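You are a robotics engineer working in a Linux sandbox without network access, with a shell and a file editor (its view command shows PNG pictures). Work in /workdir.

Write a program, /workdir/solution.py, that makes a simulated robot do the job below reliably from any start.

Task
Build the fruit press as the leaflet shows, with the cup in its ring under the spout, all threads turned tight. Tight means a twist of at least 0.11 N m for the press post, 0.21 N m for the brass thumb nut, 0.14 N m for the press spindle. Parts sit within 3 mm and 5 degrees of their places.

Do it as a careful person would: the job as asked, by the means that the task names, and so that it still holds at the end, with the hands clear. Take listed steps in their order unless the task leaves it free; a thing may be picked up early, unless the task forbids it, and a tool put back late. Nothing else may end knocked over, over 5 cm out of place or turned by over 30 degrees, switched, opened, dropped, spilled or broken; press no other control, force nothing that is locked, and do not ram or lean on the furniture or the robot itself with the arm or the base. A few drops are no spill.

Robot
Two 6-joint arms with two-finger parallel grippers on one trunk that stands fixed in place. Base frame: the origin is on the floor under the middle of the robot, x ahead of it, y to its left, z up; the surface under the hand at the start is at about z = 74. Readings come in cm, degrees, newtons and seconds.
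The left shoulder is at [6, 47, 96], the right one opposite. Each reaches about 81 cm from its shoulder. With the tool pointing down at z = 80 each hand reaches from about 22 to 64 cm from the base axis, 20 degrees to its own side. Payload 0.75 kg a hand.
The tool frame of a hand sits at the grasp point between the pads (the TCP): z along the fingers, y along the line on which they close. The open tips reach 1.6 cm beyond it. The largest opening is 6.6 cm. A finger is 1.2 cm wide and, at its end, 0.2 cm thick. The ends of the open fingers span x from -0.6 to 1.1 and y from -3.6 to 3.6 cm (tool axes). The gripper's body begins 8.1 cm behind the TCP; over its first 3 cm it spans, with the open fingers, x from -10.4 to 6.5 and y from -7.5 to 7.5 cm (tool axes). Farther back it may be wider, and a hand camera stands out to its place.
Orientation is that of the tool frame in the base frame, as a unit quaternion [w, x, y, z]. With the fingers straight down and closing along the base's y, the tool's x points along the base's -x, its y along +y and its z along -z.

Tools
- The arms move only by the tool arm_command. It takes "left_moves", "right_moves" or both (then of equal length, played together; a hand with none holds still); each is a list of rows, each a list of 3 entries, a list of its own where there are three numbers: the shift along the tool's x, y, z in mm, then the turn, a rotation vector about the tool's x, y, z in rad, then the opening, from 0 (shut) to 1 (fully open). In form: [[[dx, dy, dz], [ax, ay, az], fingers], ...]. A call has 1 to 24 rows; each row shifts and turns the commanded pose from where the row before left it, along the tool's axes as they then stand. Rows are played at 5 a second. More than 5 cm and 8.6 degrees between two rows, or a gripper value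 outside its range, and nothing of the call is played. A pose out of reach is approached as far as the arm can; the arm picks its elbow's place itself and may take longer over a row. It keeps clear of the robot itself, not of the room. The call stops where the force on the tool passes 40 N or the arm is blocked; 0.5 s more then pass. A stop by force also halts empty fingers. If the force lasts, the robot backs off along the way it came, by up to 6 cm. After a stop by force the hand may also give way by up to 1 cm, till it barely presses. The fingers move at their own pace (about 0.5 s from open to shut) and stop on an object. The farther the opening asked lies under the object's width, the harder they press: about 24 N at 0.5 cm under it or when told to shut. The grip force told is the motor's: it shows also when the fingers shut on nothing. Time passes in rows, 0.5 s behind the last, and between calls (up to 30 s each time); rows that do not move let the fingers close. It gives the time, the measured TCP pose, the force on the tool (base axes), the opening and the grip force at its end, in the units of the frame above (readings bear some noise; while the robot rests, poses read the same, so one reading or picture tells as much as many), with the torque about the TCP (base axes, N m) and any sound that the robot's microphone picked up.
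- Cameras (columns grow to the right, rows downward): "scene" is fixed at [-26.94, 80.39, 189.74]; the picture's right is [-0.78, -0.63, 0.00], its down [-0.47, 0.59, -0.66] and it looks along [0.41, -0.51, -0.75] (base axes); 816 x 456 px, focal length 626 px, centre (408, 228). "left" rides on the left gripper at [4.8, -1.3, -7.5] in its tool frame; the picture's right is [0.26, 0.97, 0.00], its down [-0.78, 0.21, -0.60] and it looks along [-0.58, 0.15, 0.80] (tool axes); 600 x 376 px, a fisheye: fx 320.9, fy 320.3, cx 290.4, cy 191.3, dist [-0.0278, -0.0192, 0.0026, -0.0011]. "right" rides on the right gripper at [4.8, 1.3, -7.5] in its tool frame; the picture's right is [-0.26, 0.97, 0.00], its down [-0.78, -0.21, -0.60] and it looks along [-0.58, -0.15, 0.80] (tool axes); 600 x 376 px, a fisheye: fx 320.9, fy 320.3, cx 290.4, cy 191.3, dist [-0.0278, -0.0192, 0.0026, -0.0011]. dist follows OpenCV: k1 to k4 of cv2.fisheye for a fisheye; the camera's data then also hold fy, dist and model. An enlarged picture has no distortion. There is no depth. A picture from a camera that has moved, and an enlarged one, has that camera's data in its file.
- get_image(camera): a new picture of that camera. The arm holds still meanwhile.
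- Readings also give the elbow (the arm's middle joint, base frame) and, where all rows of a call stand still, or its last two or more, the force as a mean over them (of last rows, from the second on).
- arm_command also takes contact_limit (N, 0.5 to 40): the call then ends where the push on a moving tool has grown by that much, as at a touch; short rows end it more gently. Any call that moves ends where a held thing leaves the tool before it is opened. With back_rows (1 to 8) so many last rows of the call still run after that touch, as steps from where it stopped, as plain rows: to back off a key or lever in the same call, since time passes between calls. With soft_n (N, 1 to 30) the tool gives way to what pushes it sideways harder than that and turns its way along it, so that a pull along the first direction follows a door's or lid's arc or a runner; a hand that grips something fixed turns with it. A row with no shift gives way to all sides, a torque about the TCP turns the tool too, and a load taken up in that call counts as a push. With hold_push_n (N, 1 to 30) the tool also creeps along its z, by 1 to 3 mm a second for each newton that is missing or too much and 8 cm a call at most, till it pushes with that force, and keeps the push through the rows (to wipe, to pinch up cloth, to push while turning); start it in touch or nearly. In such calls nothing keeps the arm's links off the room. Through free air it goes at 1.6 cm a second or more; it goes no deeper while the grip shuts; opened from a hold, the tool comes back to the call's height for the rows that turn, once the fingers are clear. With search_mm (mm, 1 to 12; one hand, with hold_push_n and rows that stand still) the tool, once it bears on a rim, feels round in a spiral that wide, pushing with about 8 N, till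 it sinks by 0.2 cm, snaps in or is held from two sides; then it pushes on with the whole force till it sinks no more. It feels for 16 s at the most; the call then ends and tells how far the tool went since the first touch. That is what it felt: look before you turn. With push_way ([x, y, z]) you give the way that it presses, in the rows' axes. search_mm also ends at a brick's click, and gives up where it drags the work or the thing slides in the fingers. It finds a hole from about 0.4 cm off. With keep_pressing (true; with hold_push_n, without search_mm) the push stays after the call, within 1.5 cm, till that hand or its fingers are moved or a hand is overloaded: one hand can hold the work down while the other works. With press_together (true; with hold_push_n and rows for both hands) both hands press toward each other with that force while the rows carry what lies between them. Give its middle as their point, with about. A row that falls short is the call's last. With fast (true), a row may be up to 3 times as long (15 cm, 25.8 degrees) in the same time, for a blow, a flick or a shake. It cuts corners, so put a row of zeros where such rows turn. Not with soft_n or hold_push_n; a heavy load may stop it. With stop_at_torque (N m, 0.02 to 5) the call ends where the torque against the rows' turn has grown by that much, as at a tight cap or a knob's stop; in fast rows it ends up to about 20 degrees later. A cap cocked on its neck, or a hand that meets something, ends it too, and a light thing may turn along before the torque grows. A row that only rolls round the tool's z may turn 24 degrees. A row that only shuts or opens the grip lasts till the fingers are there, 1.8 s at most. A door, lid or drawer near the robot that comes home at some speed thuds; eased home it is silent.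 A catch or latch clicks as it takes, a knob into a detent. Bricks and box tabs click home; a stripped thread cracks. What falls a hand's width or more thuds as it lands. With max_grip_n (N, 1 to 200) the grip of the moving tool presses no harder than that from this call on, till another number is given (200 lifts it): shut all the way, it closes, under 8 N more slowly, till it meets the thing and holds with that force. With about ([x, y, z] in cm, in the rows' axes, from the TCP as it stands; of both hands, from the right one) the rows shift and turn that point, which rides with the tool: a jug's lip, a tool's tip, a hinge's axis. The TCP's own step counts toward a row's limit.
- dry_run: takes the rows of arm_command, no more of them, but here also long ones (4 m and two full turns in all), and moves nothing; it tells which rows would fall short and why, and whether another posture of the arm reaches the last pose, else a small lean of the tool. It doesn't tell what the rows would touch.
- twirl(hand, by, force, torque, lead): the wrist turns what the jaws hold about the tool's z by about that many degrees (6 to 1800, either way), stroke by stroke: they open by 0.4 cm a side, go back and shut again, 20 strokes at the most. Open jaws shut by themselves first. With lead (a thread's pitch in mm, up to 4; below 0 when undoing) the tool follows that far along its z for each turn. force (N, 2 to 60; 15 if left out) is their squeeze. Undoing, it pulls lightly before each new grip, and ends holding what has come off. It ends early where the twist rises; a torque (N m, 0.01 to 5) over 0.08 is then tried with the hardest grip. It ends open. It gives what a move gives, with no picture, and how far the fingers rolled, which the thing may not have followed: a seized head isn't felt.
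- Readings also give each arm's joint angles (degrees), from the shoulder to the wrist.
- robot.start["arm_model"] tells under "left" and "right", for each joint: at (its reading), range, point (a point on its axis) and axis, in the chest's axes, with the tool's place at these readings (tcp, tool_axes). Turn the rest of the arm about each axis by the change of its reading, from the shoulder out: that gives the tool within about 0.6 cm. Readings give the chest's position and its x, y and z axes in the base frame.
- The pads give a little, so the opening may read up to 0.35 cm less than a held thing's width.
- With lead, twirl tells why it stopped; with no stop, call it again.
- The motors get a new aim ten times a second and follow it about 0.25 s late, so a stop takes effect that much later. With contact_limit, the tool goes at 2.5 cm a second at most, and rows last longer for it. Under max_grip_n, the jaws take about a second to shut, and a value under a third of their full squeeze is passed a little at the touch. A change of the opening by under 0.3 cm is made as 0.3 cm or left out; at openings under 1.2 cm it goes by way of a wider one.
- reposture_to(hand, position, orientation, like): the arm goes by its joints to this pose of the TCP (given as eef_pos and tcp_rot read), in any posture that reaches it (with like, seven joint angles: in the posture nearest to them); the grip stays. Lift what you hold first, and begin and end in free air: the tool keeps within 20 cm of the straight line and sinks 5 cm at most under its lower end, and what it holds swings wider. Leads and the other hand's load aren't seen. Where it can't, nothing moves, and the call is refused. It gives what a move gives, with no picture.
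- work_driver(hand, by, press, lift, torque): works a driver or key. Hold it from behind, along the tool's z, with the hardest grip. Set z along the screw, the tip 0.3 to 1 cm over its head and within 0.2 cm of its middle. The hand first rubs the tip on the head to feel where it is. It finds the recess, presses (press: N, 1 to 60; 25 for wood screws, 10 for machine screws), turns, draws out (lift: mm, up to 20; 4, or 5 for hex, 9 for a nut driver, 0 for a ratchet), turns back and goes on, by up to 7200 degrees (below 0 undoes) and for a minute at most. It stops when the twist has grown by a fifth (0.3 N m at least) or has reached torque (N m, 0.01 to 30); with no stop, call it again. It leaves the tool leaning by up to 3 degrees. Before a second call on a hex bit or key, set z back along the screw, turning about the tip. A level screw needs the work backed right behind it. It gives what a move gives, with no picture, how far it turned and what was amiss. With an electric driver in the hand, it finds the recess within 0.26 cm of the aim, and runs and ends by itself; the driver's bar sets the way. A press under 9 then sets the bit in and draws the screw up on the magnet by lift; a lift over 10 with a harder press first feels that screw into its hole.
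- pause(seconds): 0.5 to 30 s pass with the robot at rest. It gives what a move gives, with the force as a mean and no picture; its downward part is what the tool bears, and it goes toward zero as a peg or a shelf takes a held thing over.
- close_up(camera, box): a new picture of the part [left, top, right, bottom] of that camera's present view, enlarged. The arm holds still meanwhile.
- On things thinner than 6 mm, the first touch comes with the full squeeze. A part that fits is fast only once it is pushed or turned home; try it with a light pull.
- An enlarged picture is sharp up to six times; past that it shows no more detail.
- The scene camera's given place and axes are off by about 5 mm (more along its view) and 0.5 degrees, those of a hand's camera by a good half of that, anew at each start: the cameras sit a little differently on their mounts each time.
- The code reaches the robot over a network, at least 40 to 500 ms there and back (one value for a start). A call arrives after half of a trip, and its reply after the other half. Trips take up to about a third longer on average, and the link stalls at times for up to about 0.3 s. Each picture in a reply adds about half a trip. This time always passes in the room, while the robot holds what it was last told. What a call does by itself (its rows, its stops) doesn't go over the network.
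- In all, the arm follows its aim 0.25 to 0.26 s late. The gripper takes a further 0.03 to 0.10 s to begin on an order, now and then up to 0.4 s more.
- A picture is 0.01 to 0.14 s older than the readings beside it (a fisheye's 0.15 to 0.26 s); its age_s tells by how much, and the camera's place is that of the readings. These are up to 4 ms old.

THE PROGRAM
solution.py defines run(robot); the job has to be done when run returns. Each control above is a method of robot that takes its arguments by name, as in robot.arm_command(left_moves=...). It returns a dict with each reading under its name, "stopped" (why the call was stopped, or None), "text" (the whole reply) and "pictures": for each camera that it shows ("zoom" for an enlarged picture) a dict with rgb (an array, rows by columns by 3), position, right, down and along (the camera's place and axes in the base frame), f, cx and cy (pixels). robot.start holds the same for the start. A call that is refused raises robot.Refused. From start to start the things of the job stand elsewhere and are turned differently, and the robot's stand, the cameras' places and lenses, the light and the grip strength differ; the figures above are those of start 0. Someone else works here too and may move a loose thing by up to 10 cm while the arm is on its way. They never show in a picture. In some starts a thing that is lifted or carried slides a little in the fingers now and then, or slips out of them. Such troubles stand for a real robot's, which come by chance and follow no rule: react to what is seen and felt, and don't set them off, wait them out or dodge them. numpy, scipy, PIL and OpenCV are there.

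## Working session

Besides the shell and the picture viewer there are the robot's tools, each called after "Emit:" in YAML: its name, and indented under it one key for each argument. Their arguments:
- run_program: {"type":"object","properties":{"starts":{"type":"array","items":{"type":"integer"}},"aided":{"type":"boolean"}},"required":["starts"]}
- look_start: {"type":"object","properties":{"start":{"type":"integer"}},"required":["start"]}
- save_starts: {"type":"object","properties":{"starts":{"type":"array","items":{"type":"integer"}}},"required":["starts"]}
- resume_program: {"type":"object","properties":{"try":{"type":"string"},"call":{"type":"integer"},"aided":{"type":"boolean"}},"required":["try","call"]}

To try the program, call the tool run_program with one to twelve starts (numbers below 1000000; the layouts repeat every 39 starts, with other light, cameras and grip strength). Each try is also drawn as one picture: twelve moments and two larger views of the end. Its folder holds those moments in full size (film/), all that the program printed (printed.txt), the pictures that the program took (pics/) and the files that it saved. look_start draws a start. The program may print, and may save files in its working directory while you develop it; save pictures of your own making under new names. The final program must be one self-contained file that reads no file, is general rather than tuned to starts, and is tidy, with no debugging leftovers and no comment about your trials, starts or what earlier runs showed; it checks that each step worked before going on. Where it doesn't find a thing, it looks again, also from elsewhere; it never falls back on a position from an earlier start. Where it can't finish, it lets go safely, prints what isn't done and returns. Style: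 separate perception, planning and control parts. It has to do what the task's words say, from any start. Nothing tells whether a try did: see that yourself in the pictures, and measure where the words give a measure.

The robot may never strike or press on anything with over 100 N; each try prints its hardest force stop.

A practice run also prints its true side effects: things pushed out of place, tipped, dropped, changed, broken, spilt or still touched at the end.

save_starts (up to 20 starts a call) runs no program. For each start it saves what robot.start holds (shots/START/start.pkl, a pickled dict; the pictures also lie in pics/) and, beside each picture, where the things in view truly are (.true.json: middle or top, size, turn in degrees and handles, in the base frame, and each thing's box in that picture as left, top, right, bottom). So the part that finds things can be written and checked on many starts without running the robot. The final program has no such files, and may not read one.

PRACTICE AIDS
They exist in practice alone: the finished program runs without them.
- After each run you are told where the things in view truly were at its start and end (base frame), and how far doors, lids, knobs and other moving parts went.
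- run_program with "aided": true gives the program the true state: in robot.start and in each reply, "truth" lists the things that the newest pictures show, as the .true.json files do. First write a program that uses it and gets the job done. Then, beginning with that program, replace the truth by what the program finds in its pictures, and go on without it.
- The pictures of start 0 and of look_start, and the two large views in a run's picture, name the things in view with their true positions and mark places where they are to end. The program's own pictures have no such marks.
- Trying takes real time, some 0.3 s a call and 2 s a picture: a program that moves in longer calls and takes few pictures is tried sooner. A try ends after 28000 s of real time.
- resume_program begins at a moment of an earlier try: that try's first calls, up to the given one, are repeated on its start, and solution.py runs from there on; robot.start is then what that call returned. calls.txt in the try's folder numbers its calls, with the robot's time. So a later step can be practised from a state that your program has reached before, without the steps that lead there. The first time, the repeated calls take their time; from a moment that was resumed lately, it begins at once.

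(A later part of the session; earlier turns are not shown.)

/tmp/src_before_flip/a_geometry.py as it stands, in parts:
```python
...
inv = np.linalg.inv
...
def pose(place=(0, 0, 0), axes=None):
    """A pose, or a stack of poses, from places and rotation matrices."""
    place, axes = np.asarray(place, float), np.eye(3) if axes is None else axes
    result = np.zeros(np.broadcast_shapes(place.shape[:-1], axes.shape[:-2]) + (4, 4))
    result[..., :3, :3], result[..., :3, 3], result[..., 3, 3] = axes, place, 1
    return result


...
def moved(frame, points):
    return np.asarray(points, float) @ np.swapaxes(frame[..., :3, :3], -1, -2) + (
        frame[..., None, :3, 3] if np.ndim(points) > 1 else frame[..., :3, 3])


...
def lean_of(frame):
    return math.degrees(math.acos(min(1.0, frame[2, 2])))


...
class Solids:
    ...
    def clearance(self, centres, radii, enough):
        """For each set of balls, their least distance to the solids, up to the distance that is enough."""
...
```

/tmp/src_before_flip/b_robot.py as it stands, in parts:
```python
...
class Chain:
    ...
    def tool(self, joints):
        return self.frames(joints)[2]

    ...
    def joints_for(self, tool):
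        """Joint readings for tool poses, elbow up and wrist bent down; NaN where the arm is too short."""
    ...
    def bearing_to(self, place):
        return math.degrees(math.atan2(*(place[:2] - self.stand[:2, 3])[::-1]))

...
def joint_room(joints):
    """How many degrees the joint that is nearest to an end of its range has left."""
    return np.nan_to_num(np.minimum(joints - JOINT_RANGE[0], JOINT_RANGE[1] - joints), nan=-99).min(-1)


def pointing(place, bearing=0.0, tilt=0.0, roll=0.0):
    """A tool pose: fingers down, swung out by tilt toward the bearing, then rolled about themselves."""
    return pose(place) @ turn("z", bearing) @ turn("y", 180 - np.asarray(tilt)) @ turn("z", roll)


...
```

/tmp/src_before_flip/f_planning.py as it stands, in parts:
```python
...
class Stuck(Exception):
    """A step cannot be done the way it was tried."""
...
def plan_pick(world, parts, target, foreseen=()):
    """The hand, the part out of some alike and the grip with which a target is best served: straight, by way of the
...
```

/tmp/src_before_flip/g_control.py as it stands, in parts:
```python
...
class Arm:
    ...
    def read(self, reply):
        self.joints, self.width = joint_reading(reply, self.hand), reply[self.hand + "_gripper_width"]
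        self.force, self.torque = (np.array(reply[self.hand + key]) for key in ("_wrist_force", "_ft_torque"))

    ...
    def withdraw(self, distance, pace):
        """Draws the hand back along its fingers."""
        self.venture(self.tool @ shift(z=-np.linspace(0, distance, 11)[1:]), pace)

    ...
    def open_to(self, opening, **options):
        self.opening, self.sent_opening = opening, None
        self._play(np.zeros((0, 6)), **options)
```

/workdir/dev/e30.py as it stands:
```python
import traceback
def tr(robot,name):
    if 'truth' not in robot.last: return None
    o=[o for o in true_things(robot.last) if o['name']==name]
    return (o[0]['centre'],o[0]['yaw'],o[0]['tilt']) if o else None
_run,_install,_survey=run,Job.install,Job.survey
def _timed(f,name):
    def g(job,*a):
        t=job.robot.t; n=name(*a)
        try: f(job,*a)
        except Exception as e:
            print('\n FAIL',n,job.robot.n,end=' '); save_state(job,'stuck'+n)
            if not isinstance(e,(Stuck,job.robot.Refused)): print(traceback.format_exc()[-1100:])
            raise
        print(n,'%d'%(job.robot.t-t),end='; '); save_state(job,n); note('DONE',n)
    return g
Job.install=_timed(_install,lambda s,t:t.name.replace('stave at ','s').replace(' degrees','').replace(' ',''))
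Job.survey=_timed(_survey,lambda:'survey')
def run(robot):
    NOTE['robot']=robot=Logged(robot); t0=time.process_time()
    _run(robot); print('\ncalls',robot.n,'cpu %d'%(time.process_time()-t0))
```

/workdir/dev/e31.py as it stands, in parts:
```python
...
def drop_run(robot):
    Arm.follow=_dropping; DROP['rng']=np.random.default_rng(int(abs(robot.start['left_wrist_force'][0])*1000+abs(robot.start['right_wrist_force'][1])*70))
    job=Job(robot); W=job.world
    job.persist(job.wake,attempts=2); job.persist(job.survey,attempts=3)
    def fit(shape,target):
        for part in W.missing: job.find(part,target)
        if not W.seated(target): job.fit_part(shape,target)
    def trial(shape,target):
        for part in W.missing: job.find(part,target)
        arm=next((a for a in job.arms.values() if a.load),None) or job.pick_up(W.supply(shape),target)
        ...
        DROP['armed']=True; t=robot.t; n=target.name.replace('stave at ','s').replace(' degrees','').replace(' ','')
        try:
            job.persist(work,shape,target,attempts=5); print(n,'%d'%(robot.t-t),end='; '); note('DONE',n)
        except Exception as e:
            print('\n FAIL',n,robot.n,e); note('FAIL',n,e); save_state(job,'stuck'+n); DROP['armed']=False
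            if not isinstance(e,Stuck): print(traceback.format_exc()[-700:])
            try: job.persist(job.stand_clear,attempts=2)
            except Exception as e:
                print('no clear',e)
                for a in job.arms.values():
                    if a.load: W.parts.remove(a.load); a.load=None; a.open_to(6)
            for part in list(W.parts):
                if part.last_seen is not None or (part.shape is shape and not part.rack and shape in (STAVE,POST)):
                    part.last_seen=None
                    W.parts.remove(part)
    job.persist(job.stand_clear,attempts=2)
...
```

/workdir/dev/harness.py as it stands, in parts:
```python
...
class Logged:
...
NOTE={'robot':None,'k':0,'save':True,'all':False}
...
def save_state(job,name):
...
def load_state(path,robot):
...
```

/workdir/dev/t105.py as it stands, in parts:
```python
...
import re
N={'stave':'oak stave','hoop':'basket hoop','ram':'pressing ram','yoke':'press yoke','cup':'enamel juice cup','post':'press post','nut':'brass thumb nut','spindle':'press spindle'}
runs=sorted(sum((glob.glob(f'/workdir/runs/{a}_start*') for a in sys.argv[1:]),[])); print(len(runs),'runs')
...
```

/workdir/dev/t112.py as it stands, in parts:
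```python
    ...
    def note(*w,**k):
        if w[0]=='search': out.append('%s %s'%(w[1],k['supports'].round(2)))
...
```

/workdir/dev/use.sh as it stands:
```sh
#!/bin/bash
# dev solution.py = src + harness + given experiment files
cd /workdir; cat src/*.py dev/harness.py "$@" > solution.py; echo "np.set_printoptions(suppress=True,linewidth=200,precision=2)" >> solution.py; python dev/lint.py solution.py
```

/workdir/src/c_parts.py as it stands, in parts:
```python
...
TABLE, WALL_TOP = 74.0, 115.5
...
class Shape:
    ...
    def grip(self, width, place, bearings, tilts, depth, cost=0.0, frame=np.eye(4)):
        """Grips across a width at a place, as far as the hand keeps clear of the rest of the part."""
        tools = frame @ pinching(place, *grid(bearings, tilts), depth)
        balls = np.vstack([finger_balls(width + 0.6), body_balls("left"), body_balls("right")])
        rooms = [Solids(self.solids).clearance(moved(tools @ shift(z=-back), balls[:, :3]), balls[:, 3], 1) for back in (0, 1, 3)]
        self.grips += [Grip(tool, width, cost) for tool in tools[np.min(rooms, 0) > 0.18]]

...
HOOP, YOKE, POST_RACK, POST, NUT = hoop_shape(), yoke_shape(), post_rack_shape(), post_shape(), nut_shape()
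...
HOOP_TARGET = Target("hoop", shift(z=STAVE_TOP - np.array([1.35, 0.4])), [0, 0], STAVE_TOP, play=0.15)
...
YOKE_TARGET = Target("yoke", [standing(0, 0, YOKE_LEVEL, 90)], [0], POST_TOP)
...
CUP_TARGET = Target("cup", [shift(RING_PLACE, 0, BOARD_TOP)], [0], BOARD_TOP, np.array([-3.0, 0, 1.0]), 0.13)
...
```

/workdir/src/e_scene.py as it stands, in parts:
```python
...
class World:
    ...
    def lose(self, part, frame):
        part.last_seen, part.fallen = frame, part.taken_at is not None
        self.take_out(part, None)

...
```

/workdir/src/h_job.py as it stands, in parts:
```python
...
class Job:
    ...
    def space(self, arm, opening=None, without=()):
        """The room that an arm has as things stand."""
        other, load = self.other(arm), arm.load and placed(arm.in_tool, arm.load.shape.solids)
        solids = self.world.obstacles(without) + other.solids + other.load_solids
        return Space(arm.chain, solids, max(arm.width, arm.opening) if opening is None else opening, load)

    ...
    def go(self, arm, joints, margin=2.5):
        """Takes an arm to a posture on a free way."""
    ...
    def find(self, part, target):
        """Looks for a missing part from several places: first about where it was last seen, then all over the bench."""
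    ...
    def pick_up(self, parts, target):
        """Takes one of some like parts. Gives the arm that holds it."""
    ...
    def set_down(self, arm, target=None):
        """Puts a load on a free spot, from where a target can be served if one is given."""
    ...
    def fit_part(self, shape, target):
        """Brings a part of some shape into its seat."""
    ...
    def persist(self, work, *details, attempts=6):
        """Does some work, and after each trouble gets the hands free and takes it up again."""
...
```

```bash
cd /workdir; export OMP_NUM_THREADS=1 OPENBLAS_NUM_THREADS=1; grep -n "def pointing" -A8 src/b_robot.py; cat > dev/e32.py <<'E'
class Reached(Exception): pass
def drop_posture(job,arm,spot,lean,rng):
    part=arm.load; n=4000
    tools=pointing(np.zeros((n,3)),arm.chain.bearing_to(spot)+rng.uniform(-80,80,n),rng.uniform(20,125,n),rng.uniform(-180,180,n))
    lp=tools@arm.in_tool; leans=np.degrees(np.arccos(lp[:,2,2].clip(-1,1))); best=None
    if part.shape is YOKE: leans=np.where(np.abs(lp[:,2,0])<.45,leans,-99)
    for tol in (10,20,35,60):
        ok=np.abs(leans-lean)<tol
        for h in (4,6,8,10,13,16):
            T=tools[ok].copy(); T[:,:3,3]=spot*[1,1,0]+[0,0,TABLE+h]-moved(lp[ok],part.shape.middle)
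            if not len(T): continue
            q=arm.chain.joints_for(T); q=q[joint_room(q)>4][:300]
            if len(q):
                q=q[job.space(arm,arm.width+1.5).clearance(q,2)>1.2]
                if len(q): return q[np.abs(q-arm.joints).max(1).argmin()],h
    return None,0
def flip_run(robot):
    rng=np.random.default_rng(int(abs(robot.start['left_wrist_force'][0])*1000+abs(robot.start['right_wrist_force'][1])*70))
    job=Job(robot); W=job.world
    job.persist(job.wake,attempts=2); job.persist(job.survey,attempts=3)
    def reached(*a): raise Reached()
    Job.put_in=Job.slide_in=reached
    def fit(shape,target):
        for part in W.missing: job.find(part,target)
        try: job.fit_part(shape,target)
        except Reached: pass
    def throw(part,target,lean):
        for p in W.missing: job.find(p,target)
        spot=part.pose[:3,3].copy(); grips=part.shape.grips
        if lean: part.shape.grips=[g for g in grips if g.cost<3 and g.tool[2,2]>-.7]
        try: arm=job.holder or job.pick_up([part],target)
        finally: part.shape.grips=grips
        q,h=drop_posture(job,arm,spot+np.r_[rng.uniform(-3,3,2),0],lean,rng)
        if q is None: job.set_down(arm); raise Stuck('no drop posture')
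        job.go(arm,q,1.5); p=arm.load_pose; note('DROP',part.name,at=p[:3,3],lean=lean_of(p),h=h)
        arm.load=None; arm.open_to(min(6.6,arm.width+2.5)); W.lose(part,p); arm.withdraw(4,.5)
    N={'hoop':'basket hoop','yoke':'press yoke','cup':'enamel juice cup'}
    plan=[(W.hoop,HOOP_TARGET,170),(W.yoke,YOKE_TARGET,170),(W.cup,CUP_TARGET,170),(W.yoke,YOKE_TARGET,90),(W.cup,CUP_TARGET,90),(W.hoop,HOOP_TARGET,rng.choice([40,170]))]
    for part,target,lean in plan:
        if robot.t>1300 or part not in W.parts: continue
        t=robot.t; n=part.name+str(lean)
        try:
            job.persist(throw,part,target,lean,attempts=2); save_state(job,'dropped'+n)
            job.persist(fit,part.shape,target,attempts=4); job.persist(job.stand_clear,attempts=2); print(n,'%d'%(robot.t-t),end='; '); note('DONE',n,true=tr(robot,N[part.name]))
        except Exception as e:
            print('\n FAIL',n,robot.n,e); note('FAIL',n,e); save_state(job,'stuck'+n)
            if not isinstance(e,Stuck): print(traceback.format_exc()[-500:])
            try: job.persist(job.stand_clear,attempts=2)
            except Exception as e:
                print('no clear',e)
                for a in job.arms.values():
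                    if a.load: W.parts.remove(a.load); a.load=None; a.open_to(6)
            for p in list(W.missing): p.last_seen=None; W.parts.remove(p)
def run(robot):
    NOTE['robot']=robot=Logged(robot); flip_run(robot); print('\ncalls',robot.n)
E
cat > /tmp/t.py <<'E'
exec(open('/workdir/dev/lib.py').read()); NOTE['save']=False
exec(open('/workdir/dev/e32.py').read())
rng=np.random.default_rng(0)
for run in ('043_start156','043_start175','043_start167'):
    job=load_state(glob.glob(f'/workdir/runs/{run}/state/*_survey.pkl')[0],None); W=job.world
    for part,tg,lean in ((W.hoop,HOOP_TARGET,170),(W.yoke,YOKE_TARGET,170),(W.yoke,YOKE_TARGET,90),(W.cup,CUP_TARGET,170),(W.cup,CUP_TARGET,90)):
        part.fallen=False; grips=part.shape.grips; part.shape.grips=[g for g in grips if g.cost<3 and g.tool[2,2]>-.7]
        p=plan_pick(W,[part],tg); part.shape.grips=grips
        if not np.isfinite(p.cost): print(run,part.name,'nogrip'); continue
        arm=job.arms[p.hand]; arm.load,arm.in_tool,arm.width,arm.opening=part,inv(p.grip.tool),p.grip.width,0; was=part.pose; part.pose=None
        q,h=drop_posture(job,arm,was[:3,3],lean,rng); print(run,part.name,lean,'%.1f'%p.cost,h,None if q is None else lean_of(arm.chain.tool(q)@arm.in_tool)); arm.load=None; part.pose=was
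E
timeout 500 python /tmp/t.py; dev/use.sh dev/e30.py dev/e32.py
```

```text
70:def pointing(place, bearing=0.0, tilt=0.0, roll=0.0):
71-    """A tool pose: fingers down, swung out by tilt toward the bearing, then rolled about themselves."""
72-    return pose(place) @ turn("z", bearing) @ turn("y", 180 - np.asarray(tilt)) @ turn("z", roll)
73-
74-
75-def pinching(place, bearing, tilt, depth):
76-    """A tool pose like pointing, with the place between the pads at some depth from their tips."""
77-    return pointing(place, bearing, tilt) @ shift(-PAD_MIDDLE, 0, np.subtract(depth, FINGER_TIP))
78-
043_start156 hoop 170 1.2 16 153.26721050658932
043_start156 yoke 170 6.7 16 141.74876325583472
043_start156 yoke 90 6.7 13 81.07194120600538
043_start156 cup 170 3.5 16 135.7369259062386
043_start156 cup 90 3.5 6 84.86221336580456
043_start175 hoop 170 1.0 13 141.36409222834743
043_start175 yoke 170 2.3 16 150.28233733384053
043_start175 yoke 90 2.3 6 81.5218404821338
043_start175 cup 170 0.9 16 150.15491423233047
043_start175 cup 90 0.9 6 97.17878792932031
043_start167 hoop 170 1.3 16 153.67265870223176
043_start167 yoke 170 6.5 16 153.0018410680809
043_start167 yoke 90 6.5 6 87.05571938145727
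043_start167 cup nogrip
043_start167 cup nogrip
```

Emit:
run_program:
  starts: [161,156,175,162,173,180,182,192,166,168,178,127]
  aided: true

```text
start 161: the program ran to its end; ended at 1185 s after 468 calls; force stops 0; side effects: fp hoop on the floor; fp yoke on the floor; fp hoop is still touched; picture: runs/044_start161/film.png
truly, at the start (base frame, cm): oak stave middle [55.1, 40.2, 79.7], turned -113.0 degrees; oak stave middle [53.4, 36.4, 79.7], turned -113.0 degrees; oak stave middle [51.8, 32.5, 79.7], turned -113.0 degrees; oak stave middle [50.1, 28.6, 79.7], turned -113.0 degrees; oak stave middle [48.4, 24.8, 79.7], turned -113.0 degrees; oak stave middle [60.2, 38.0, 79.7], turned -113.0 degrees; oak stave middle [58.6, 34.2, 79.7], turned -113.0 degrees; oak stave middle [56.9, 30.3, 79.7], turned -113.0 degrees; oak stave middle [55.3, 26.4, 79.7], turned -113.0 degrees; oak stave middle [53.6, 22.6, 79.7], turned -113.0 degrees; basket hoop middle [60.4, -24.2, 74.8], turned 15.0 degrees; pressing ram middle [37.5, 20.5, 79.6], turned 14.0 degrees; press yoke middle [35.3, -28.5, 75.0], turned -91.0 degrees; enamel juice cup middle [40.6, 37.7, 75.7], turned -3.0 degrees; press post middle [44.6, -20.5, 83.7], turned -96.0 degrees; brass thumb nut middle [44.1, -25.4, 77.5], turned -96.0 degrees
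truly, at the end (base frame, cm): oak stave middle [55.1, 40.2, 79.7], turned -113.0 degrees; oak stave middle [53.4, 36.4, 79.7], turned -113.0 degrees; oak stave middle [51.8, 32.5, 79.7], turned -113.0 degrees; oak stave middle [50.1, 28.6, 79.7], turned -113.0 degrees; oak stave middle [48.4, 24.8, 79.7], turned -113.0 degrees; oak stave middle [60.2, 38.0, 79.7], turned -113.0 degrees; oak stave middle [58.6, 34.2, 79.7], turned -113.0 degrees; oak stave middle [56.9, 30.3, 79.7], turned -113.0 degrees; oak stave middle [55.3, 26.4, 79.7], turned -113.0 degrees; oak stave middle [53.6, 22.6, 79.7], turned -113.0 degrees; basket hoop middle [16.3, 3.9, 10.9], turned 164.0 degrees; pressing ram middle [37.5, 20.5, 79.6], turned 14.0 degrees; press yoke middle [4.4, -27.3, 1.5], turned 13.0 degrees; enamel juice cup middle [44.3, 39.0, 76.7], turned 34.0 degrees; press post middle [44.3, -20.5, 83.7], turned -97.0 degrees; brass thumb nut middle [43.9, -25.3, 77.5], turned -96.0 degrees
survey 234; Again: there is no place to set the hoop down.
Again: there is no place to set the hoop down.
Again: there is no place to set the hoop down.

 FAIL hoop170 243 there is no place to set the hoop down
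 STOP 244 held thing left tool; ; Again: the hoop has left the fingers.
 HEARD 245 thud;  HEARD 267 thud; Again: the yoke is not found.
Again: the yoke is not found.
Again: the yoke is not found.

 FAIL yoke170 387 the yoke is not found
 HEARD 402 thud; Again: the cup has to be found again: it no longer lies where it did.
Again: the cup has to be found again: it no longer lies where it did.
Again: the cup has to be found again: it no longer lies where it did.

 FAIL cup170 463 the cup has to be found again: it no longer lies where it did

calls 468

start 156: the program ran to its end; ended at 973 s after 425 calls; force stops 0; side effects: none; picture: runs/044_start156/film.png
truly, at the start (base frame, cm): oak stave middle [44.0, 48.4, 79.7], turned -76.0 degrees; oak stave middle [45.1, 44.3, 79.7], turned -76.0 degrees; oak stave middle [46.1, 40.3, 79.7], turned -76.0 degrees; oak stave middle [47.2, 36.2, 79.7], turned -76.0 degrees; oak stave middle [48.2, 32.1, 79.7], turned -76.0 degrees; oak stave middle [49.5, 49.8, 79.7], turned -76.0 degrees; oak stave middle [50.5, 45.7, 79.7], turned -76.0 degrees; oak stave middle [51.5, 41.7, 79.7], turned -76.0 degrees; oak stave middle [52.6, 37.6, 79.7], turned -76.0 degrees; oak stave middle [53.6, 33.5, 79.7], turned -76.0 degrees; basket hoop middle [51.3, -21.3, 74.8], turned 102.0 degrees; pressing ram middle [30.8, 37.5, 79.6], turned -67.0 degrees; press yoke middle [25.4, -22.2, 75.0], turned -88.0 degrees; enamel juice cup middle [33.9, 51.6, 75.7], turned -143.0 degrees; press post middle [33.6, -12.8, 83.7], turned -89.0 degrees; brass thumb nut middle [33.7, -17.7, 77.5], turned -89.0 degrees
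truly, at the end (base frame, cm): oak stave middle [44.0, 48.4, 79.7], turned -76.0 degrees; oak stave middle [45.1, 44.3, 79.7], turned -76.0 degrees; oak stave middle [46.1, 40.3, 79.7], turned -76.0 degrees; oak stave middle [47.2, 36.2, 79.7], turned -76.0 degrees; oak stave middle [48.2, 32.1, 79.7], turned -76.0 degrees; oak stave middle [49.5, 49.8, 79.7], turned -76.0 degrees; oak stave middle [50.5, 45.7, 79.7], turned -76.0 degrees; oak stave middle [51.5, 41.7, 79.7], turned -76.0 degrees; oak stave middle [52.6, 37.6, 79.7], turned -76.0 degrees; oak stave middle [53.6, 33.5, 79.7], turned -76.0 degrees; basket hoop middle [47.2, -21.9, 74.8], turned -164.0 degrees; pressing ram middle [30.8, 37.5, 79.6], turned -67.0 degrees; press yoke middle [21.6, -11.2, 75.0], turned 98.0 degrees; enamel juice cup middle [27.1, -26.0, 75.7], turned 40.0 degrees; press post middle [34.1, -12.9, 83.7], turned -81.0 degrees; brass thumb nut middle [35.0, -17.5, 77.5], turned -85.0 degrees
survey 141;  HEARD 83 thud; hoop170 131;  HEARD 131 thud; yoke170 196;  HEARD 203 thud; Again: the cup has to be found again: it no longer lies where it did.
Again: the cup has to be found again: it no longer lies where it did.
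cup170 181; Again: no free way for the left arm.
Again: the yoke has to be found again: it is no longer where it was.
Again: the yoke has to be found again: it is no longer where it was.

 FAIL yoke90 339 the yoke has to be found again: it is no longer where it was
cup90 91; hoop40 75; 
calls 425

start 175: the program ran to its end; ended at 953 s after 415 calls; force stops 1, the hardest at 40 N; side effects: fp hoop is still touched; picture: runs/044_start175/film.png
truly, at the start (base frame, cm): oak stave middle [57.6, 30.8, 79.7], turned -89.0 degrees; oak stave middle [57.7, 26.6, 79.7], turned -89.0 degrees; oak stave middle [57.8, 22.4, 79.7], turned -89.0 degrees; oak stave middle [57.9, 18.2, 79.7], turned -89.0 degrees; oak stave middle [58.0, 14.0, 79.7], turned -89.0 degrees; oak stave middle [63.2, 30.9, 79.7], turned -89.0 degrees; oak stave middle [63.3, 26.7, 79.7], turned -89.0 degrees; oak stave middle [63.4, 22.5, 79.7], turned -89.0 degrees; oak stave middle [63.5, 18.3, 79.7], turned -89.0 degrees; oak stave middle [63.6, 14.1, 79.7], turned -89.0 degrees; basket hoop middle [60.6, -27.3, 74.8], turned 92.0 degrees; pressing ram middle [36.5, 21.4, 79.6], turned -88.0 degrees; press yoke middle [34.5, -48.9, 75.0], turned 77.0 degrees; enamel juice cup middle [39.4, 39.0, 75.7], turned -65.0 degrees; press post middle [44.2, -24.5, 83.7], turned -89.0 degrees; brass thumb nut middle [44.2, -29.4, 77.5], turned -89.0 degrees
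truly, at the end (base frame, cm): oak stave middle [57.6, 30.8, 79.7], turned -89.0 degrees; oak stave middle [57.7, 26.6, 79.7], turned -89.0 degrees; oak stave middle [57.8, 22.4, 79.7], turned -89.0 degrees; oak stave middle [57.9, 18.2, 79.7], turned -89.0 degrees; oak stave middle [58.0, 14.0, 79.7], turned -89.0 degrees; oak stave middle [63.2, 30.9, 79.7], turned -89.0 degrees; oak stave middle [63.3, 26.7, 79.7], turned -89.0 degrees; oak stave middle [63.4, 22.5, 79.7], turned -89.0 degrees; oak stave middle [63.5, 18.3, 79.7], turned -89.0 degrees; oak stave middle [63.6, 14.1, 79.7], turned -89.0 degrees; basket hoop middle [24.2, -8.8, 78.7], turned -26.0 degrees; pressing ram middle [36.7, 24.0, 79.6], turned -79.0 degrees; press yoke middle [32.1, -49.1, 75.0], turned -71.0 degrees; enamel juice cup middle [37.2, -24.8, 75.7], turned -177.0 degrees; press post middle [44.2, -24.5, 83.7], turned -89.0 degrees; brass thumb nut middle [44.3, -29.4, 77.5], turned -89.0 degrees
survey 130; hoop170 134; Again: the yoke has to be found again: it is no longer where it was.
Again: the yoke has to be found again: it is no longer where it was.
Again: the yoke has to be found again: it is no longer where it was.

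 FAIL yoke170 184 the yoke has to be found again: it is no longer where it was
 HEARD 196 thud; cup170 129; cup90 93;  STOP 312 F 40 N (readings are f; Again: the hoop has to be found again: the fingers missed it.
Again: there is no place to set the hoop down.
Again: there is no place to set the hoop down.

 FAIL hoop170 394 there is no place to set the hoop down
Again: there is no place to set the hoop down.
no clear there is no place to set the hoop down
 HEARD 415 thud; 
calls 415

start 162: the program ran to its end; ended at 1597 s after 578 calls; force stops 0; side effects: fp hoop on the floor; fp yoke on the floor; fp cup was dropped, not set down; fp yoke was dropped, not set down; fp hoop was dropped, not set down; picture: runs/044_start162/film.png
truly, at the start (base frame, cm): oak stave middle [45.2, 36.4, 79.7], turned -90.0 degrees; oak stave middle [45.2, 32.2, 79.7], turned -90.0 degrees; oak stave middle [45.2, 28.0, 79.7], turned -90.0 degrees; oak stave middle [45.2, 23.8, 79.7], turned -90.0 degrees; oak stave middle [45.2, 19.6, 79.7], turned -90.0 degrees; oak stave middle [50.8, 36.4, 79.7], turned -90.0 degrees; oak stave middle [50.8, 32.2, 79.7], turned -90.0 degrees; oak stave middle [50.8, 28.0, 79.7], turned -90.0 degrees; oak stave middle [50.8, 23.8, 79.7], turned -90.0 degrees; oak stave middle [50.8, 19.6, 79.7], turned -90.0 degrees; basket hoop middle [58.6, -24.8, 74.8], turned 113.0 degrees; pressing ram middle [34.1, 23.9, 79.6], turned 51.0 degrees; press yoke middle [29.5, -33.8, 75.0], turned -86.0 degrees; enamel juice cup middle [65.9, 34.9, 75.7], turned -21.0 degrees; press post middle [37.8, -19.4, 83.7], turned -78.0 degrees; brass thumb nut middle [38.8, -24.2, 77.5], turned -78.0 degrees
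truly, at the end (base frame, cm): oak stave middle [45.2, 36.4, 79.7], turned -90.0 degrees; oak stave middle [45.2, 32.2, 79.7], turned -90.0 degrees; oak stave middle [45.2, 28.0, 79.7], turned -90.0 degrees; oak stave middle [45.2, 23.8, 79.7], turned -90.0 degrees; oak stave middle [45.2, 19.6, 79.7], turned -90.0 degrees; oak stave middle [50.8, 36.4, 79.7], turned -90.0 degrees; oak stave middle [50.8, 32.2, 79.7], turned -90.0 degrees; oak stave middle [50.8, 28.0, 79.7], turned -90.0 degrees; oak stave middle [50.8, 23.8, 79.7], turned -90.0 degrees; oak stave middle [50.8, 19.6, 79.7], turned -90.0 degrees; basket hoop middle [24.8, -1.9, 77.5], turned 44.0 degrees; pressing ram middle [34.1, 23.9, 79.6], turned 51.0 degrees; press yoke middle [-18.2, -40.1, 1.0], turned -152.0 degrees; enamel juice cup middle [36.6, 10.1, 76.9], turned -118.0 degrees; press post middle [37.7, -19.4, 83.7], turned -78.0 degrees; brass thumb nut middle [39.0, -20.9, 78.1], turned -122.0 degrees
survey 156;  HEARD 80 thud; hoop170 166; yoke170 131; Again: the cup has to be found again: it is no longer where it was.
 HEARD 182 thud; cup170 139;  HEARD 226 thud; Again: the yoke is not found.
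Again: the yoke is not found.
Again: the yoke is not found.

 FAIL yoke90 348 the yoke is not found
 STOP 383 held thing left tool; ; Again: the cup has left the fingers.
Again: the cup has to be found again: it no longer lies where it did.
Again: the cup has to be found again: it no longer lies where it did.

 FAIL cup90 443 there is no place to set the cup down
Again: there is no place to set the cup down.
no clear there is no place to set the cup down
 HEARD 466 thud; Again: the hoop has to be found again: it is no longer where it was.
Again: the hoop has to be found again: it no longer lies where it did.
Again: there is no place to set the hoop down.

 FAIL hoop170 557 there is no place to set the hoop down
Again: there is no place to set the hoop down.
no clear there is no place to set the hoop down
 HEARD 578 thud; 
calls 578

start 173: the program ran to its end; ended at 709 s after 303 calls; force stops 0; side effects: fp hoop on the floor; picture: runs/044_start173/film.png
truly, at the start (base frame, cm): oak stave middle [55.8, 46.2, 79.7], turned -63.0 degrees; oak stave middle [57.7, 42.5, 79.7], turned -63.0 degrees; oak stave middle [59.6, 38.7, 79.7], turned -63.0 degrees; oak stave middle [61.5, 35.0, 79.7], turned -63.0 degrees; oak stave middle [63.4, 31.2, 79.7], turned -63.0 degrees; oak stave middle [60.8, 48.7, 79.7], turned -63.0 degrees; oak stave middle [62.7, 45.0, 79.7], turned -63.0 degrees; oak stave middle [64.6, 41.2, 79.7], turned -63.0 degrees; oak stave middle [66.5, 37.5, 79.7], turned -63.0 degrees; oak stave middle [68.4, 33.7, 79.7], turned -63.0 degrees; basket hoop middle [63.9, -17.0, 74.8], turned -173.0 degrees; pressing ram middle [44.9, 37.2, 79.6], turned -170.0 degrees; press yoke middle [38.0, -9.2, 75.0], turned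 91.0 degrees; enamel juice cup middle [47.2, 49.2, 75.7], turned -24.0 degrees; press post middle [48.5, -9.5, 83.7], turned -90.0 degrees; brass thumb nut middle [48.5, -14.4, 77.5], turned -90.0 degrees
truly, at the end (base frame, cm): oak stave middle [55.8, 46.2, 79.7], turned -63.0 degrees; oak stave middle [57.7, 42.5, 79.7], turned -63.0 degrees; oak stave middle [59.6, 38.7, 79.7], turned -63.0 degrees; oak stave middle [61.5, 35.0, 79.7], turned -63.0 degrees; oak stave middle [63.4, 31.2, 79.7], turned -63.0 degrees; oak stave middle [60.8, 48.7, 79.7], turned -63.0 degrees; oak stave middle [62.7, 45.0, 79.7], turned -63.0 degrees; oak stave middle [64.6, 41.2, 79.7], turned -63.0 degrees; oak stave middle [66.5, 37.5, 79.7], turned -63.0 degrees; oak stave middle [68.4, 33.7, 79.7], turned -63.0 degrees; basket hoop middle [29.6, -41.4, 8.8], turned -75.0 degrees; pressing ram middle [44.9, 37.2, 79.6], turned -170.0 degrees; press yoke middle [37.8, -9.3, 75.0], turned 103.0 degrees; enamel juice cup middle [48.1, 45.9, 75.7], turned -32.0 degrees; press post middle [48.5, -9.5, 83.7], turned -90.0 degrees; brass thumb nut middle [48.5, -14.4, 77.5], turned -90.0 degrees
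survey 138; Again: there is no place to set the hoop down.
Again: there is no place to set the hoop down.
Again: there is no place to set the hoop down.

 FAIL hoop170 178 there is no place to set the hoop down
Again: there is no place to set the hoop down.
no clear there is no place to set the hoop down
 HEARD 205 thud; Again: the yoke has to be found again: it no longer lies where it did.
Again: the yoke has to be found again: it is no longer where it was.
Again: the yoke has to be found again: it is no longer where it was.

 FAIL yoke170 269 the yoke has to be found again: it is no longer where it was
 STOP 279 held thing left tool; ; Again: the cup has left the fingers.
 STOP 300 held thing left tool; ; 
 FAIL cup170 300 the cup has left the fingers

calls 303

start 180: the program ran to its end; ended at 627 s after 275 calls; force stops 0; side effects: fp hoop on the floor; picture: runs/044_start180/film.png
truly, at the start (base frame, cm): oak stave middle [54.7, 49.5, 79.7], turned -84.0 degrees; oak stave middle [55.1, 45.3, 79.7], turned -84.0 degrees; oak stave middle [55.5, 41.2, 79.7], turned -84.0 degrees; oak stave middle [55.9, 37.0, 79.7], turned -84.0 degrees; oak stave middle [56.3, 32.8, 79.7], turned -84.0 degrees; oak stave middle [60.2, 50.1, 79.7], turned -84.0 degrees; oak stave middle [60.7, 45.9, 79.7], turned -84.0 degrees; oak stave middle [61.1, 41.7, 79.7], turned -84.0 degrees; oak stave middle [61.5, 37.5, 79.7], turned -84.0 degrees; oak stave middle [61.9, 33.3, 79.7], turned -84.0 degrees; basket hoop middle [61.7, -16.0, 74.8], turned 0.0 degrees; pressing ram middle [44.4, 34.6, 79.6], turned -97.0 degrees; press yoke middle [37.7, -23.3, 75.0], turned -90.0 degrees; enamel juice cup middle [77.1, 33.4, 75.7], turned -178.0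 degrees; press post middle [47.6, -10.2, 83.7], turned -88.0 degrees; brass thumb nut middle [47.7, -15.1, 77.5], turned -88.0 degrees
truly, at the end (base frame, cm): oak stave middle [54.7, 49.5, 79.7], turned -84.0 degrees; oak stave middle [55.1, 45.3, 79.7], turned -84.0 degrees; oak stave middle [55.5, 41.2, 79.7], turned -84.0 degrees; oak stave middle [55.9, 37.0, 79.7], turned -84.0 degrees; oak stave middle [56.3, 32.8, 79.7], turned -84.0 degrees; oak stave middle [60.2, 50.1, 79.7], turned -84.0 degrees; oak stave middle [60.7, 45.9, 79.7], turned -84.0 degrees; oak stave middle [61.1, 41.7, 79.7], turned -84.0 degrees; oak stave middle [61.5, 37.5, 79.7], turned -84.0 degrees; oak stave middle [61.9, 33.3, 79.7], turned -84.0 degrees; basket hoop middle [30.2, -11.9, 0.8], turned -3.0 degrees; pressing ram middle [44.4, 34.6, 79.6], turned -97.0 degrees; press yoke middle [43.6, -22.3, 75.0], turned -88.0 degrees; enamel juice cup middle [85.9, 41.1, 75.7], turned 24.0 degrees; press post middle [47.6, -10.3, 83.7], turned -83.0 degrees; brass thumb nut middle [47.6, -15.1, 77.5], turned -89.0 degrees
survey 145; Again: there is no place to set the hoop down.
Again: there is no place to set the hoop down.
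Again: there is no place to set the hoop down.
 STOP 177 held thing left tool; ;  HEARD 177 thud, thud; 
 FAIL hoop170 177 the hoop has left the fingers
Again: no hand can grip the yoke.
Again: no hand can grip the yoke.
Again: no hand can grip the yoke.

 FAIL yoke170 217 no hand can grip the yoke
 HEARD 230 thud; Again: no hand can grip the cup.
Again: no hand can grip the cup.
Again: no hand can grip the cup.

 FAIL cup170 251 no hand can grip the cup
Again: no hand can grip the yoke.

 FAIL yoke90 262 no hand can grip the yoke
Again: no hand can grip the cup.

 FAIL cup90 272 no hand can grip the cup

calls 275

start 182: the program ran to its end; ended at 479 s after 207 calls; force stops 0; side effects: none; picture: runs/044_start182/film.png
truly, at the start (base frame, cm): oak stave middle [57.2, 49.4, 79.7], turned -91.0 degrees; oak stave middle [57.1, 45.2, 79.7], turned -91.0 degrees; oak stave middle [57.0, 41.0, 79.7], turned -91.0 degrees; oak stave middle [57.0, 36.8, 79.7], turned -91.0 degrees; oak stave middle [56.9, 32.6, 79.7], turned -91.0 degrees; oak stave middle [62.8, 49.2, 79.7], turned -91.0 degrees; oak stave middle [62.7, 45.0, 79.7], turned -91.0 degrees; oak stave middle [62.6, 40.9, 79.7], turned -91.0 degrees; oak stave middle [62.6, 36.7, 79.7], turned -91.0 degrees; oak stave middle [62.5, 32.5, 79.7], turned -91.0 degrees; basket hoop middle [62.0, -22.7, 74.8], turned -176.0 degrees; pressing ram middle [39.2, 32.9, 79.6], turned 87.0 degrees; press yoke middle [36.9, -18.1, 75.0], turned -88.0 degrees; enamel juice cup middle [36.9, 51.4, 75.7], turned 149.0 degrees; press post middle [45.2, -10.2, 83.7], turned -90.0 degrees; brass thumb nut middle [45.2, -15.1, 77.5], turned -90.0 degrees
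truly, at the end (base frame, cm): oak stave middle [57.2, 49.4, 79.7], turned -91.0 degrees; oak stave middle [57.1, 45.2, 79.7], turned -91.0 degrees; oak stave middle [57.0, 41.0, 79.7], turned -91.0 degrees; oak stave middle [57.0, 36.8, 79.7], turned -91.0 degrees; oak stave middle [56.9, 32.6, 79.7], turned -91.0 degrees; oak stave middle [62.8, 49.2, 79.7], turned -91.0 degrees; oak stave middle [62.7, 45.0, 79.7], turned -91.0 degrees; oak stave middle [62.6, 40.8, 79.7], turned -91.0 degrees; oak stave middle [62.6, 36.7, 79.7], turned -91.0 degrees; oak stave middle [62.5, 32.5, 79.7], turned -91.0 degrees; basket hoop middle [62.0, -22.7, 74.8], turned -176.0 degrees; pressing ram middle [39.2, 32.9, 79.6], turned 87.0 degrees; press yoke middle [52.1, 33.3, 75.3], turned -95.0 degrees; enamel juice cup middle [6.2, 26.2, 2.7], turned 160.0 degrees; press post middle [45.2, -10.2, 83.7], turned -90.0 degrees; brass thumb nut middle [45.2, -15.1, 77.5], turned -90.0 degrees
survey 150; Again: no hand can grip the hoop.

 FAIL hoop170 75 no hand can grip the hoop
yoke170 156;  HEARD 142 thud;  HEARD 143 thud, thud; Again: the cup has to be found again: it no longer lies where it did.
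Again: the cup has to be found again: it is no longer where it was.
Again: the cup has to be found again: it no longer lies where it did.

 FAIL cup170 181 the cup has to be found again: it no longer lies where it did
 STOP 191 held thing left tool; ; Again: the yoke has left the fingers.

 FAIL yoke90 204 no hand can grip the yoke
Again: no hand can grip the hoop.

 FAIL hoop170 207 no hand can grip the hoop

calls 207

start 192: the program ran to its end; ended at 487 s after 199 calls; force stops 0; side effects: none; picture: runs/044_start192/film.png
truly, at the start (base frame, cm): oak stave middle [35.0, 41.0, 79.7], turned -91.0 degrees; oak stave middle [35.0, 36.8, 79.7], turned -91.0 degrees; oak stave middle [34.9, 32.6, 79.7], turned -91.0 degrees; oak stave middle [34.8, 28.4, 79.7], turned -91.0 degrees; oak stave middle [34.7, 24.2, 79.7], turned -91.0 degrees; oak stave middle [40.6, 40.9, 79.7], turned -91.0 degrees; oak stave middle [40.6, 36.7, 79.7], turned -91.0 degrees; oak stave middle [40.5, 32.5, 79.7], turned -91.0 degrees; oak stave middle [40.4, 28.3, 79.7], turned -91.0 degrees; oak stave middle [40.3, 24.1, 79.7], turned -91.0 degrees; basket hoop middle [51.8, -29.4, 74.8], turned 164.0 degrees; pressing ram middle [62.9, 10.0, 79.6], turned 149.0 degrees; press yoke middle [23.5, -23.2, 75.0], turned -89.0 degrees; enamel juice cup middle [25.0, 37.2, 75.7], turned -167.0 degrees; press post middle [37.1, -13.0, 83.7], turned -95.0 degrees; brass thumb nut middle [36.7, -17.9, 77.5], turned -95.0 degrees
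truly, at the end (base frame, cm): oak stave middle [35.1, 41.0, 79.7], turned -91.0 degrees; oak stave middle [35.0, 36.8, 79.7], turned -91.0 degrees; oak stave middle [34.9, 32.6, 79.7], turned -91.0 degrees; oak stave middle [34.8, 28.4, 79.7], turned -91.0 degrees; oak stave middle [34.7, 24.2, 79.7], turned -91.0 degrees; oak stave middle [40.7, 40.9, 79.7], turned -91.0 degrees; oak stave middle [40.6, 36.7, 79.7], turned -91.0 degrees; oak stave middle [40.5, 32.5, 79.7], turned -91.0 degrees; oak stave middle [40.4, 28.3, 79.7], turned -91.0 degrees; oak stave middle [40.3, 24.1, 79.7], turned -91.0 degrees; basket hoop middle [47.1, -31.1, 74.8], turned -179.0 degrees; pressing ram middle [62.9, 10.0, 79.6], turned 149.0 degrees; press yoke middle [23.5, -23.2, 75.0], turned -89.0 degrees; enamel juice cup middle [29.8, 37.5, 76.8], turned 166.0 degrees; press post middle [37.1, -13.0, 83.7], turned -95.0 degrees; brass thumb nut middle [36.7, -17.9, 77.5], turned -95.0 degrees
survey 150; hoop170 123; Again: no hand can grip the yoke.

 FAIL yoke170 111 no hand can grip the yoke
 HEARD 122 thud; Again: the cup has to be found again: it no longer lies where it did.
Again: the cup has to be found again: it no longer lies where it did.
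Again: the cup has to be found again: it no longer lies where it did.

 FAIL cup170 156 the cup has to be found again: it no longer lies where it did
Again: no hand can grip the yoke.

 FAIL yoke90 158 no hand can grip the yoke
hoop170 99; 
calls 199

start 166: the program ran to its end; ended at 1279 s after 527 calls; force stops 0; side effects: fp yoke on the floor; picture: runs/044_start166/film.png
truly, at the start (base frame, cm): oak stave middle [41.8, 52.6, 79.7], turned -92.0 degrees; oak stave middle [41.7, 48.4, 79.7], turned -92.0 degrees; oak stave middle [41.6, 44.2, 79.7], turned -92.0 degrees; oak stave middle [41.5, 40.0, 79.7], turned -92.0 degrees; oak stave middle [41.4, 35.8, 79.7], turned -92.0 degrees; oak stave middle [47.4, 52.4, 79.7], turned -92.0 degrees; oak stave middle [47.3, 48.2, 79.7], turned -92.0 degrees; oak stave middle [47.2, 44.1, 79.7], turned -92.0 degrees; oak stave middle [47.1, 39.9, 79.7], turned -92.0 degrees; oak stave middle [47.0, 35.7, 79.7], turned -92.0 degrees; basket hoop middle [52.9, -22.1, 74.8], turned 93.0 degrees; pressing ram middle [29.0, 48.9, 79.6], turned 115.0 degrees; press yoke middle [29.9, -27.1, 75.0], turned 89.0 degrees; enamel juice cup middle [55.8, 63.8, 75.7], turned -102.0 degrees; press post middle [37.3, -7.6, 83.7], turned -93.0 degrees; brass thumb nut middle [37.1, -12.5, 77.5], turned -93.0 degrees
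truly, at the end (base frame, cm): oak stave middle [41.8, 52.6, 79.7], turned -92.0 degrees; oak stave middle [41.7, 48.4, 79.7], turned -92.0 degrees; oak stave middle [41.6, 44.2, 79.7], turned -92.0 degrees; oak stave middle [41.5, 40.0, 79.7], turned -92.0 degrees; oak stave middle [41.4, 35.8, 79.7], turned -92.0 degrees; oak stave middle [47.4, 52.4, 79.7], turned -92.0 degrees; oak stave middle [47.3, 48.2, 79.7], turned -92.0 degrees; oak stave middle [47.2, 44.1, 79.7], turned -92.0 degrees; oak stave middle [47.1, 39.9, 79.7], turned -92.0 degrees; oak stave middle [47.0, 35.7, 79.7], turned -92.0 degrees; basket hoop middle [60.2, 34.9, 74.8], turned 45.0 degrees; pressing ram middle [29.0, 48.9, 79.6], turned 115.0 degrees; enamel juice cup middle [27.8, -0.7, 75.7], turned -14.0 degrees; press post middle [37.5, -7.5, 83.7], turned -89.0 degrees; brass thumb nut middle [37.6, -12.4, 77.5], turned -89.0 degrees; press post middle [37.8, -28.5, 83.7], turned -87.0 degrees
survey 136; hoop170 148; yoke170 214;  HEARD 214 thud; Again: the cup has to be found again: it is no longer where it was.
cup170 133;  HEARD 274 thud; Again: the yoke is not found.
Again: the yoke is not found.
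Again: the yoke is not found.

 FAIL yoke90 398 the yoke is not found
Again: the cup has to be found again: it is no longer where it was.
Again: there is no place to set the cup down.
Again: there is no place to set the cup down.

 FAIL cup90 504 there is no place to set the cup down
Again: there is no place to set the cup down.
no clear there is no place to set the cup down
 HEARD 525 thud, thud; Again: no hand can grip the hoop.

 FAIL hoop40 525 no hand can grip the hoop

calls 527

start 168: the program ran to its end; ended at 883 s after 383 calls; force stops 0; side effects: fp yoke on the floor; picture: runs/044_start168/film.png
truly, at the start (base frame, cm): oak stave middle [50.9, 46.6, 79.7], turned -74.0 degrees; oak stave middle [52.0, 42.6, 79.7], turned -74.0 degrees; oak stave middle [53.2, 38.6, 79.7], turned -74.0 degrees; oak stave middle [54.4, 34.5, 79.7], turned -74.0 degrees; oak stave middle [55.6, 30.5, 79.7], turned -74.0 degrees; oak stave middle [56.2, 48.2, 79.7], turned -74.0 degrees; oak stave middle [57.4, 44.2, 79.7], turned -74.0 degrees; oak stave middle [58.6, 40.1, 79.7], turned -74.0 degrees; oak stave middle [59.8, 36.1, 79.7], turned -74.0 degrees; oak stave middle [60.9, 32.1, 79.7], turned -74.0 degrees; basket hoop middle [51.0, -20.3, 74.8], turned -16.0 degrees; pressing ram middle [37.9, 35.0, 79.6], turned -8.0 degrees; press yoke middle [26.8, -27.6, 75.0], turned 91.0 degrees; enamel juice cup middle [36.7, 53.7, 75.7], turned 80.0 degrees; press post middle [35.0, -8.9, 83.7], turned -88.0 degrees; brass thumb nut middle [35.1, -13.8, 77.5], turned -88.0 degrees
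truly, at the end (base frame, cm): oak stave middle [50.9, 46.6, 79.7], turned -74.0 degrees; oak stave middle [52.0, 42.6, 79.7], turned -74.0 degrees; oak stave middle [53.2, 38.6, 79.7], turned -74.0 degrees; oak stave middle [54.4, 34.5, 79.7], turned -74.0 degrees; oak stave middle [55.6, 30.5, 79.7], turned -74.0 degrees; oak stave middle [56.2, 48.2, 79.7], turned -74.0 degrees; oak stave middle [57.4, 44.2, 79.7], turned -74.0 degrees; oak stave middle [58.6, 40.1, 79.7], turned -74.0 degrees; oak stave middle [59.8, 36.1, 79.7], turned -74.0 degrees; oak stave middle [60.9, 32.1, 79.7], turned -74.0 degrees; basket hoop middle [48.1, -21.9, 74.8], turned 0.0 degrees; pressing ram middle [37.9, 35.0, 79.6], turned -8.0 degrees; press yoke middle [-20.6, -25.6, 1.0], turned -3.0 degrees; enamel juice cup middle [34.2, 18.4, 76.9], turned 65.0 degrees; press post middle [35.1, -9.0, 83.7], turned -81.0 degrees; brass thumb nut middle [35.8, -13.9, 77.5], turned -81.0 degrees
survey 127; hoop170 114;  HEARD 124 thud, thud; Again: the yoke is not found.
Again: the yoke is not found.
Again: the yoke is not found.

 FAIL yoke170 244 the yoke is not found
 HEARD 259 thud; cup170 84; Again: the cup has to be found again: it is no longer where it was.
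cup90 117; hoop170 90; 
calls 383

start 178: the program ran to its end; ended at 586 s after 275 calls; force stops 0; side effects: none; picture: runs/044_start178/film.png
truly, at the start (base frame, cm): oak stave middle [63.8, 33.8, 79.7], turned -113.0 degrees; oak stave middle [62.2, 29.9, 79.7], turned -113.0 degrees; oak stave middle [60.6, 26.1, 79.7], turned -113.0 degrees; oak stave middle [59.0, 22.2, 79.7], turned -113.0 degrees; oak stave middle [57.4, 18.3, 79.7], turned -113.0 degrees; oak stave middle [69.0, 31.7, 79.7], turned -113.0 degrees; oak stave middle [67.4, 27.8, 79.7], turned -113.0 degrees; oak stave middle [65.8, 23.9, 79.7], turned -113.0 degrees; oak stave middle [64.2, 20.0, 79.7], turned -113.0 degrees; oak stave middle [62.6, 16.2, 79.7], turned -113.0 degrees; basket hoop middle [66.7, -32.7, 74.8], turned 22.0 degrees; pressing ram middle [44.4, 17.0, 79.6], turned -34.0 degrees; press yoke middle [42.6, -38.2, 75.0], turned -90.0 degrees; enamel juice cup middle [47.8, 33.7, 75.7], turned 170.0 degrees; press post middle [49.3, -28.4, 83.7], turned -86.0 degrees; brass thumb nut middle [49.7, -33.3, 77.5], turned -86.0 degrees
truly, at the end (base frame, cm): oak stave middle [63.8, 33.8, 79.7], turned -113.0 degrees; oak stave middle [62.2, 29.9, 79.7], turned -113.0 degrees; oak stave middle [60.6, 26.1, 79.7], turned -113.0 degrees; oak stave middle [59.0, 22.2, 79.7], turned -113.0 degrees; oak stave middle [57.4, 18.3, 79.7], turned -113.0 degrees; oak stave middle [69.0, 31.7, 79.7], turned -113.0 degrees; oak stave middle [67.4, 27.8, 79.7], turned -113.0 degrees; oak stave middle [65.8, 23.9, 79.7], turned -113.0 degrees; oak stave middle [64.2, 20.0, 79.7], turned -113.0 degrees; oak stave middle [62.6, 16.2, 79.7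], turned -113.0 degrees; basket hoop middle [67.1, -32.5, 74.8], turned 22.0 degrees; pressing ram middle [44.4, 16.9, 79.6], turned -34.0 degrees; press yoke middle [47.5, -37.4, 77.8], turned -168.0 degrees; enamel juice cup middle [29.9, 20.0, 1.7], turned -163.0 degrees; press post middle [49.3, -28.4, 83.7], turned -86.0 degrees; brass thumb nut middle [49.0, -33.2, 77.5], turned -91.0 degrees
survey 156; Again: no hand can grip the hoop.

 FAIL hoop170 77 no hand can grip the hoop
Again: the yoke has to be found again: it is no longer where it was.
Again: the yoke has to be found again: it is no longer where it was.
Again: the yoke has to be found again: it is no longer where it was.

 FAIL yoke170 141 the yoke has to be found again: it is no longer where it was
 HEARD 153 thud; Again: the cup has to be found again: it is no longer where it was.
cup170 121;  HEARD 211 thud, thud; Again: the cup has to be found again: it no longer lies where it did.
Again: the cup has to be found again: it no longer lies where it did.
Again: the cup has to be found again: it no longer lies where it did.

 FAIL cup90 270 the cup has to be found again: it no longer lies where it did
Again: no hand can grip the hoop.

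 FAIL hoop170 274 no hand can grip the hoop

calls 274

start 127: the program ran to its end; ended at 1040 s after 439 calls; force stops 0; side effects: fp yoke is still touched; picture: runs/044_start127/film.png
truly, at the start (base frame, cm): oak stave middle [41.8, 52.6, 79.7], turned -92.0 degrees; oak stave middle [41.7, 48.4, 79.7], turned -92.0 degrees; oak stave middle [41.6, 44.2, 79.7], turned -92.0 degrees; oak stave middle [41.5, 40.0, 79.7], turned -92.0 degrees; oak stave middle [41.4, 35.8, 79.7], turned -92.0 degrees; oak stave middle [47.4, 52.4, 79.7], turned -92.0 degrees; oak stave middle [47.3, 48.2, 79.7], turned -92.0 degrees; oak stave middle [47.2, 44.1, 79.7], turned -92.0 degrees; oak stave middle [47.1, 39.9, 79.7], turned -92.0 degrees; oak stave middle [47.0, 35.7, 79.7], turned -92.0 degrees; basket hoop middle [52.9, -22.1, 74.8], turned 93.0 degrees; pressing ram middle [29.0, 48.9, 79.6], turned 115.0 degrees; press yoke middle [29.9, -27.1, 75.0], turned 89.0 degrees; enamel juice cup middle [55.8, 63.8, 75.7], turned -102.0 degrees; press post middle [37.3, -7.6, 83.7], turned -93.0 degrees; brass thumb nut middle [37.1, -12.5, 77.5], turned -93.0 degrees
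truly, at the end (base frame, cm): oak stave middle [41.9, 52.6, 79.7], turned -92.0 degrees; oak stave middle [41.7, 48.4, 79.7], turned -92.0 degrees; oak stave middle [41.6, 44.2, 79.7], turned -92.0 degrees; oak stave middle [41.5, 40.0, 79.7], turned -92.0 degrees; oak stave middle [41.4, 35.8, 79.7], turned -92.0 degrees; oak stave middle [47.5, 52.5, 79.7], turned -92.0 degrees; oak stave middle [47.3, 48.3, 79.7], turned -92.0 degrees; oak stave middle [47.2, 44.1, 79.7], turned -92.0 degrees; oak stave middle [47.1, 39.9, 79.7], turned -92.0 degrees; oak stave middle [47.0, 35.7, 79.7], turned -92.0 degrees; basket hoop middle [60.2, 34.9, 74.8], turned 76.0 degrees; pressing ram middle [29.0, 48.9, 79.6], turned 115.0 degrees; press yoke middle [27.3, -22.0, 81.2], turned -149.0 degrees; enamel juice cup middle [34.2, 23.4, 76.9], turned -26.0 degrees; press post middle [37.4, -7.6, 83.7], turned -96.0 degrees; brass thumb nut middle [37.1, -12.4, 77.5], turned -95.0 degrees
survey 141; hoop170 144; yoke170 182;  HEARD 210 thud; Again: the cup has to be found again: it no longer lies where it did.
cup170 123; Again: the yoke has to be found again: it no longer lies where it did.
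Again: the yoke has to be found again: it is no longer where it was.
Again: the yoke has to be found again: it is no longer where it was.

 FAIL yoke90 313 the yoke has to be found again: it is no longer where it was
Again: the way is out of the right arm's reach.
Again: the cup has to be found again: it is no longer where it was.
cup90 295; Again: no hand can grip the hoop.

 FAIL hoop40 439 no hand can grip the hoop

calls 439
```

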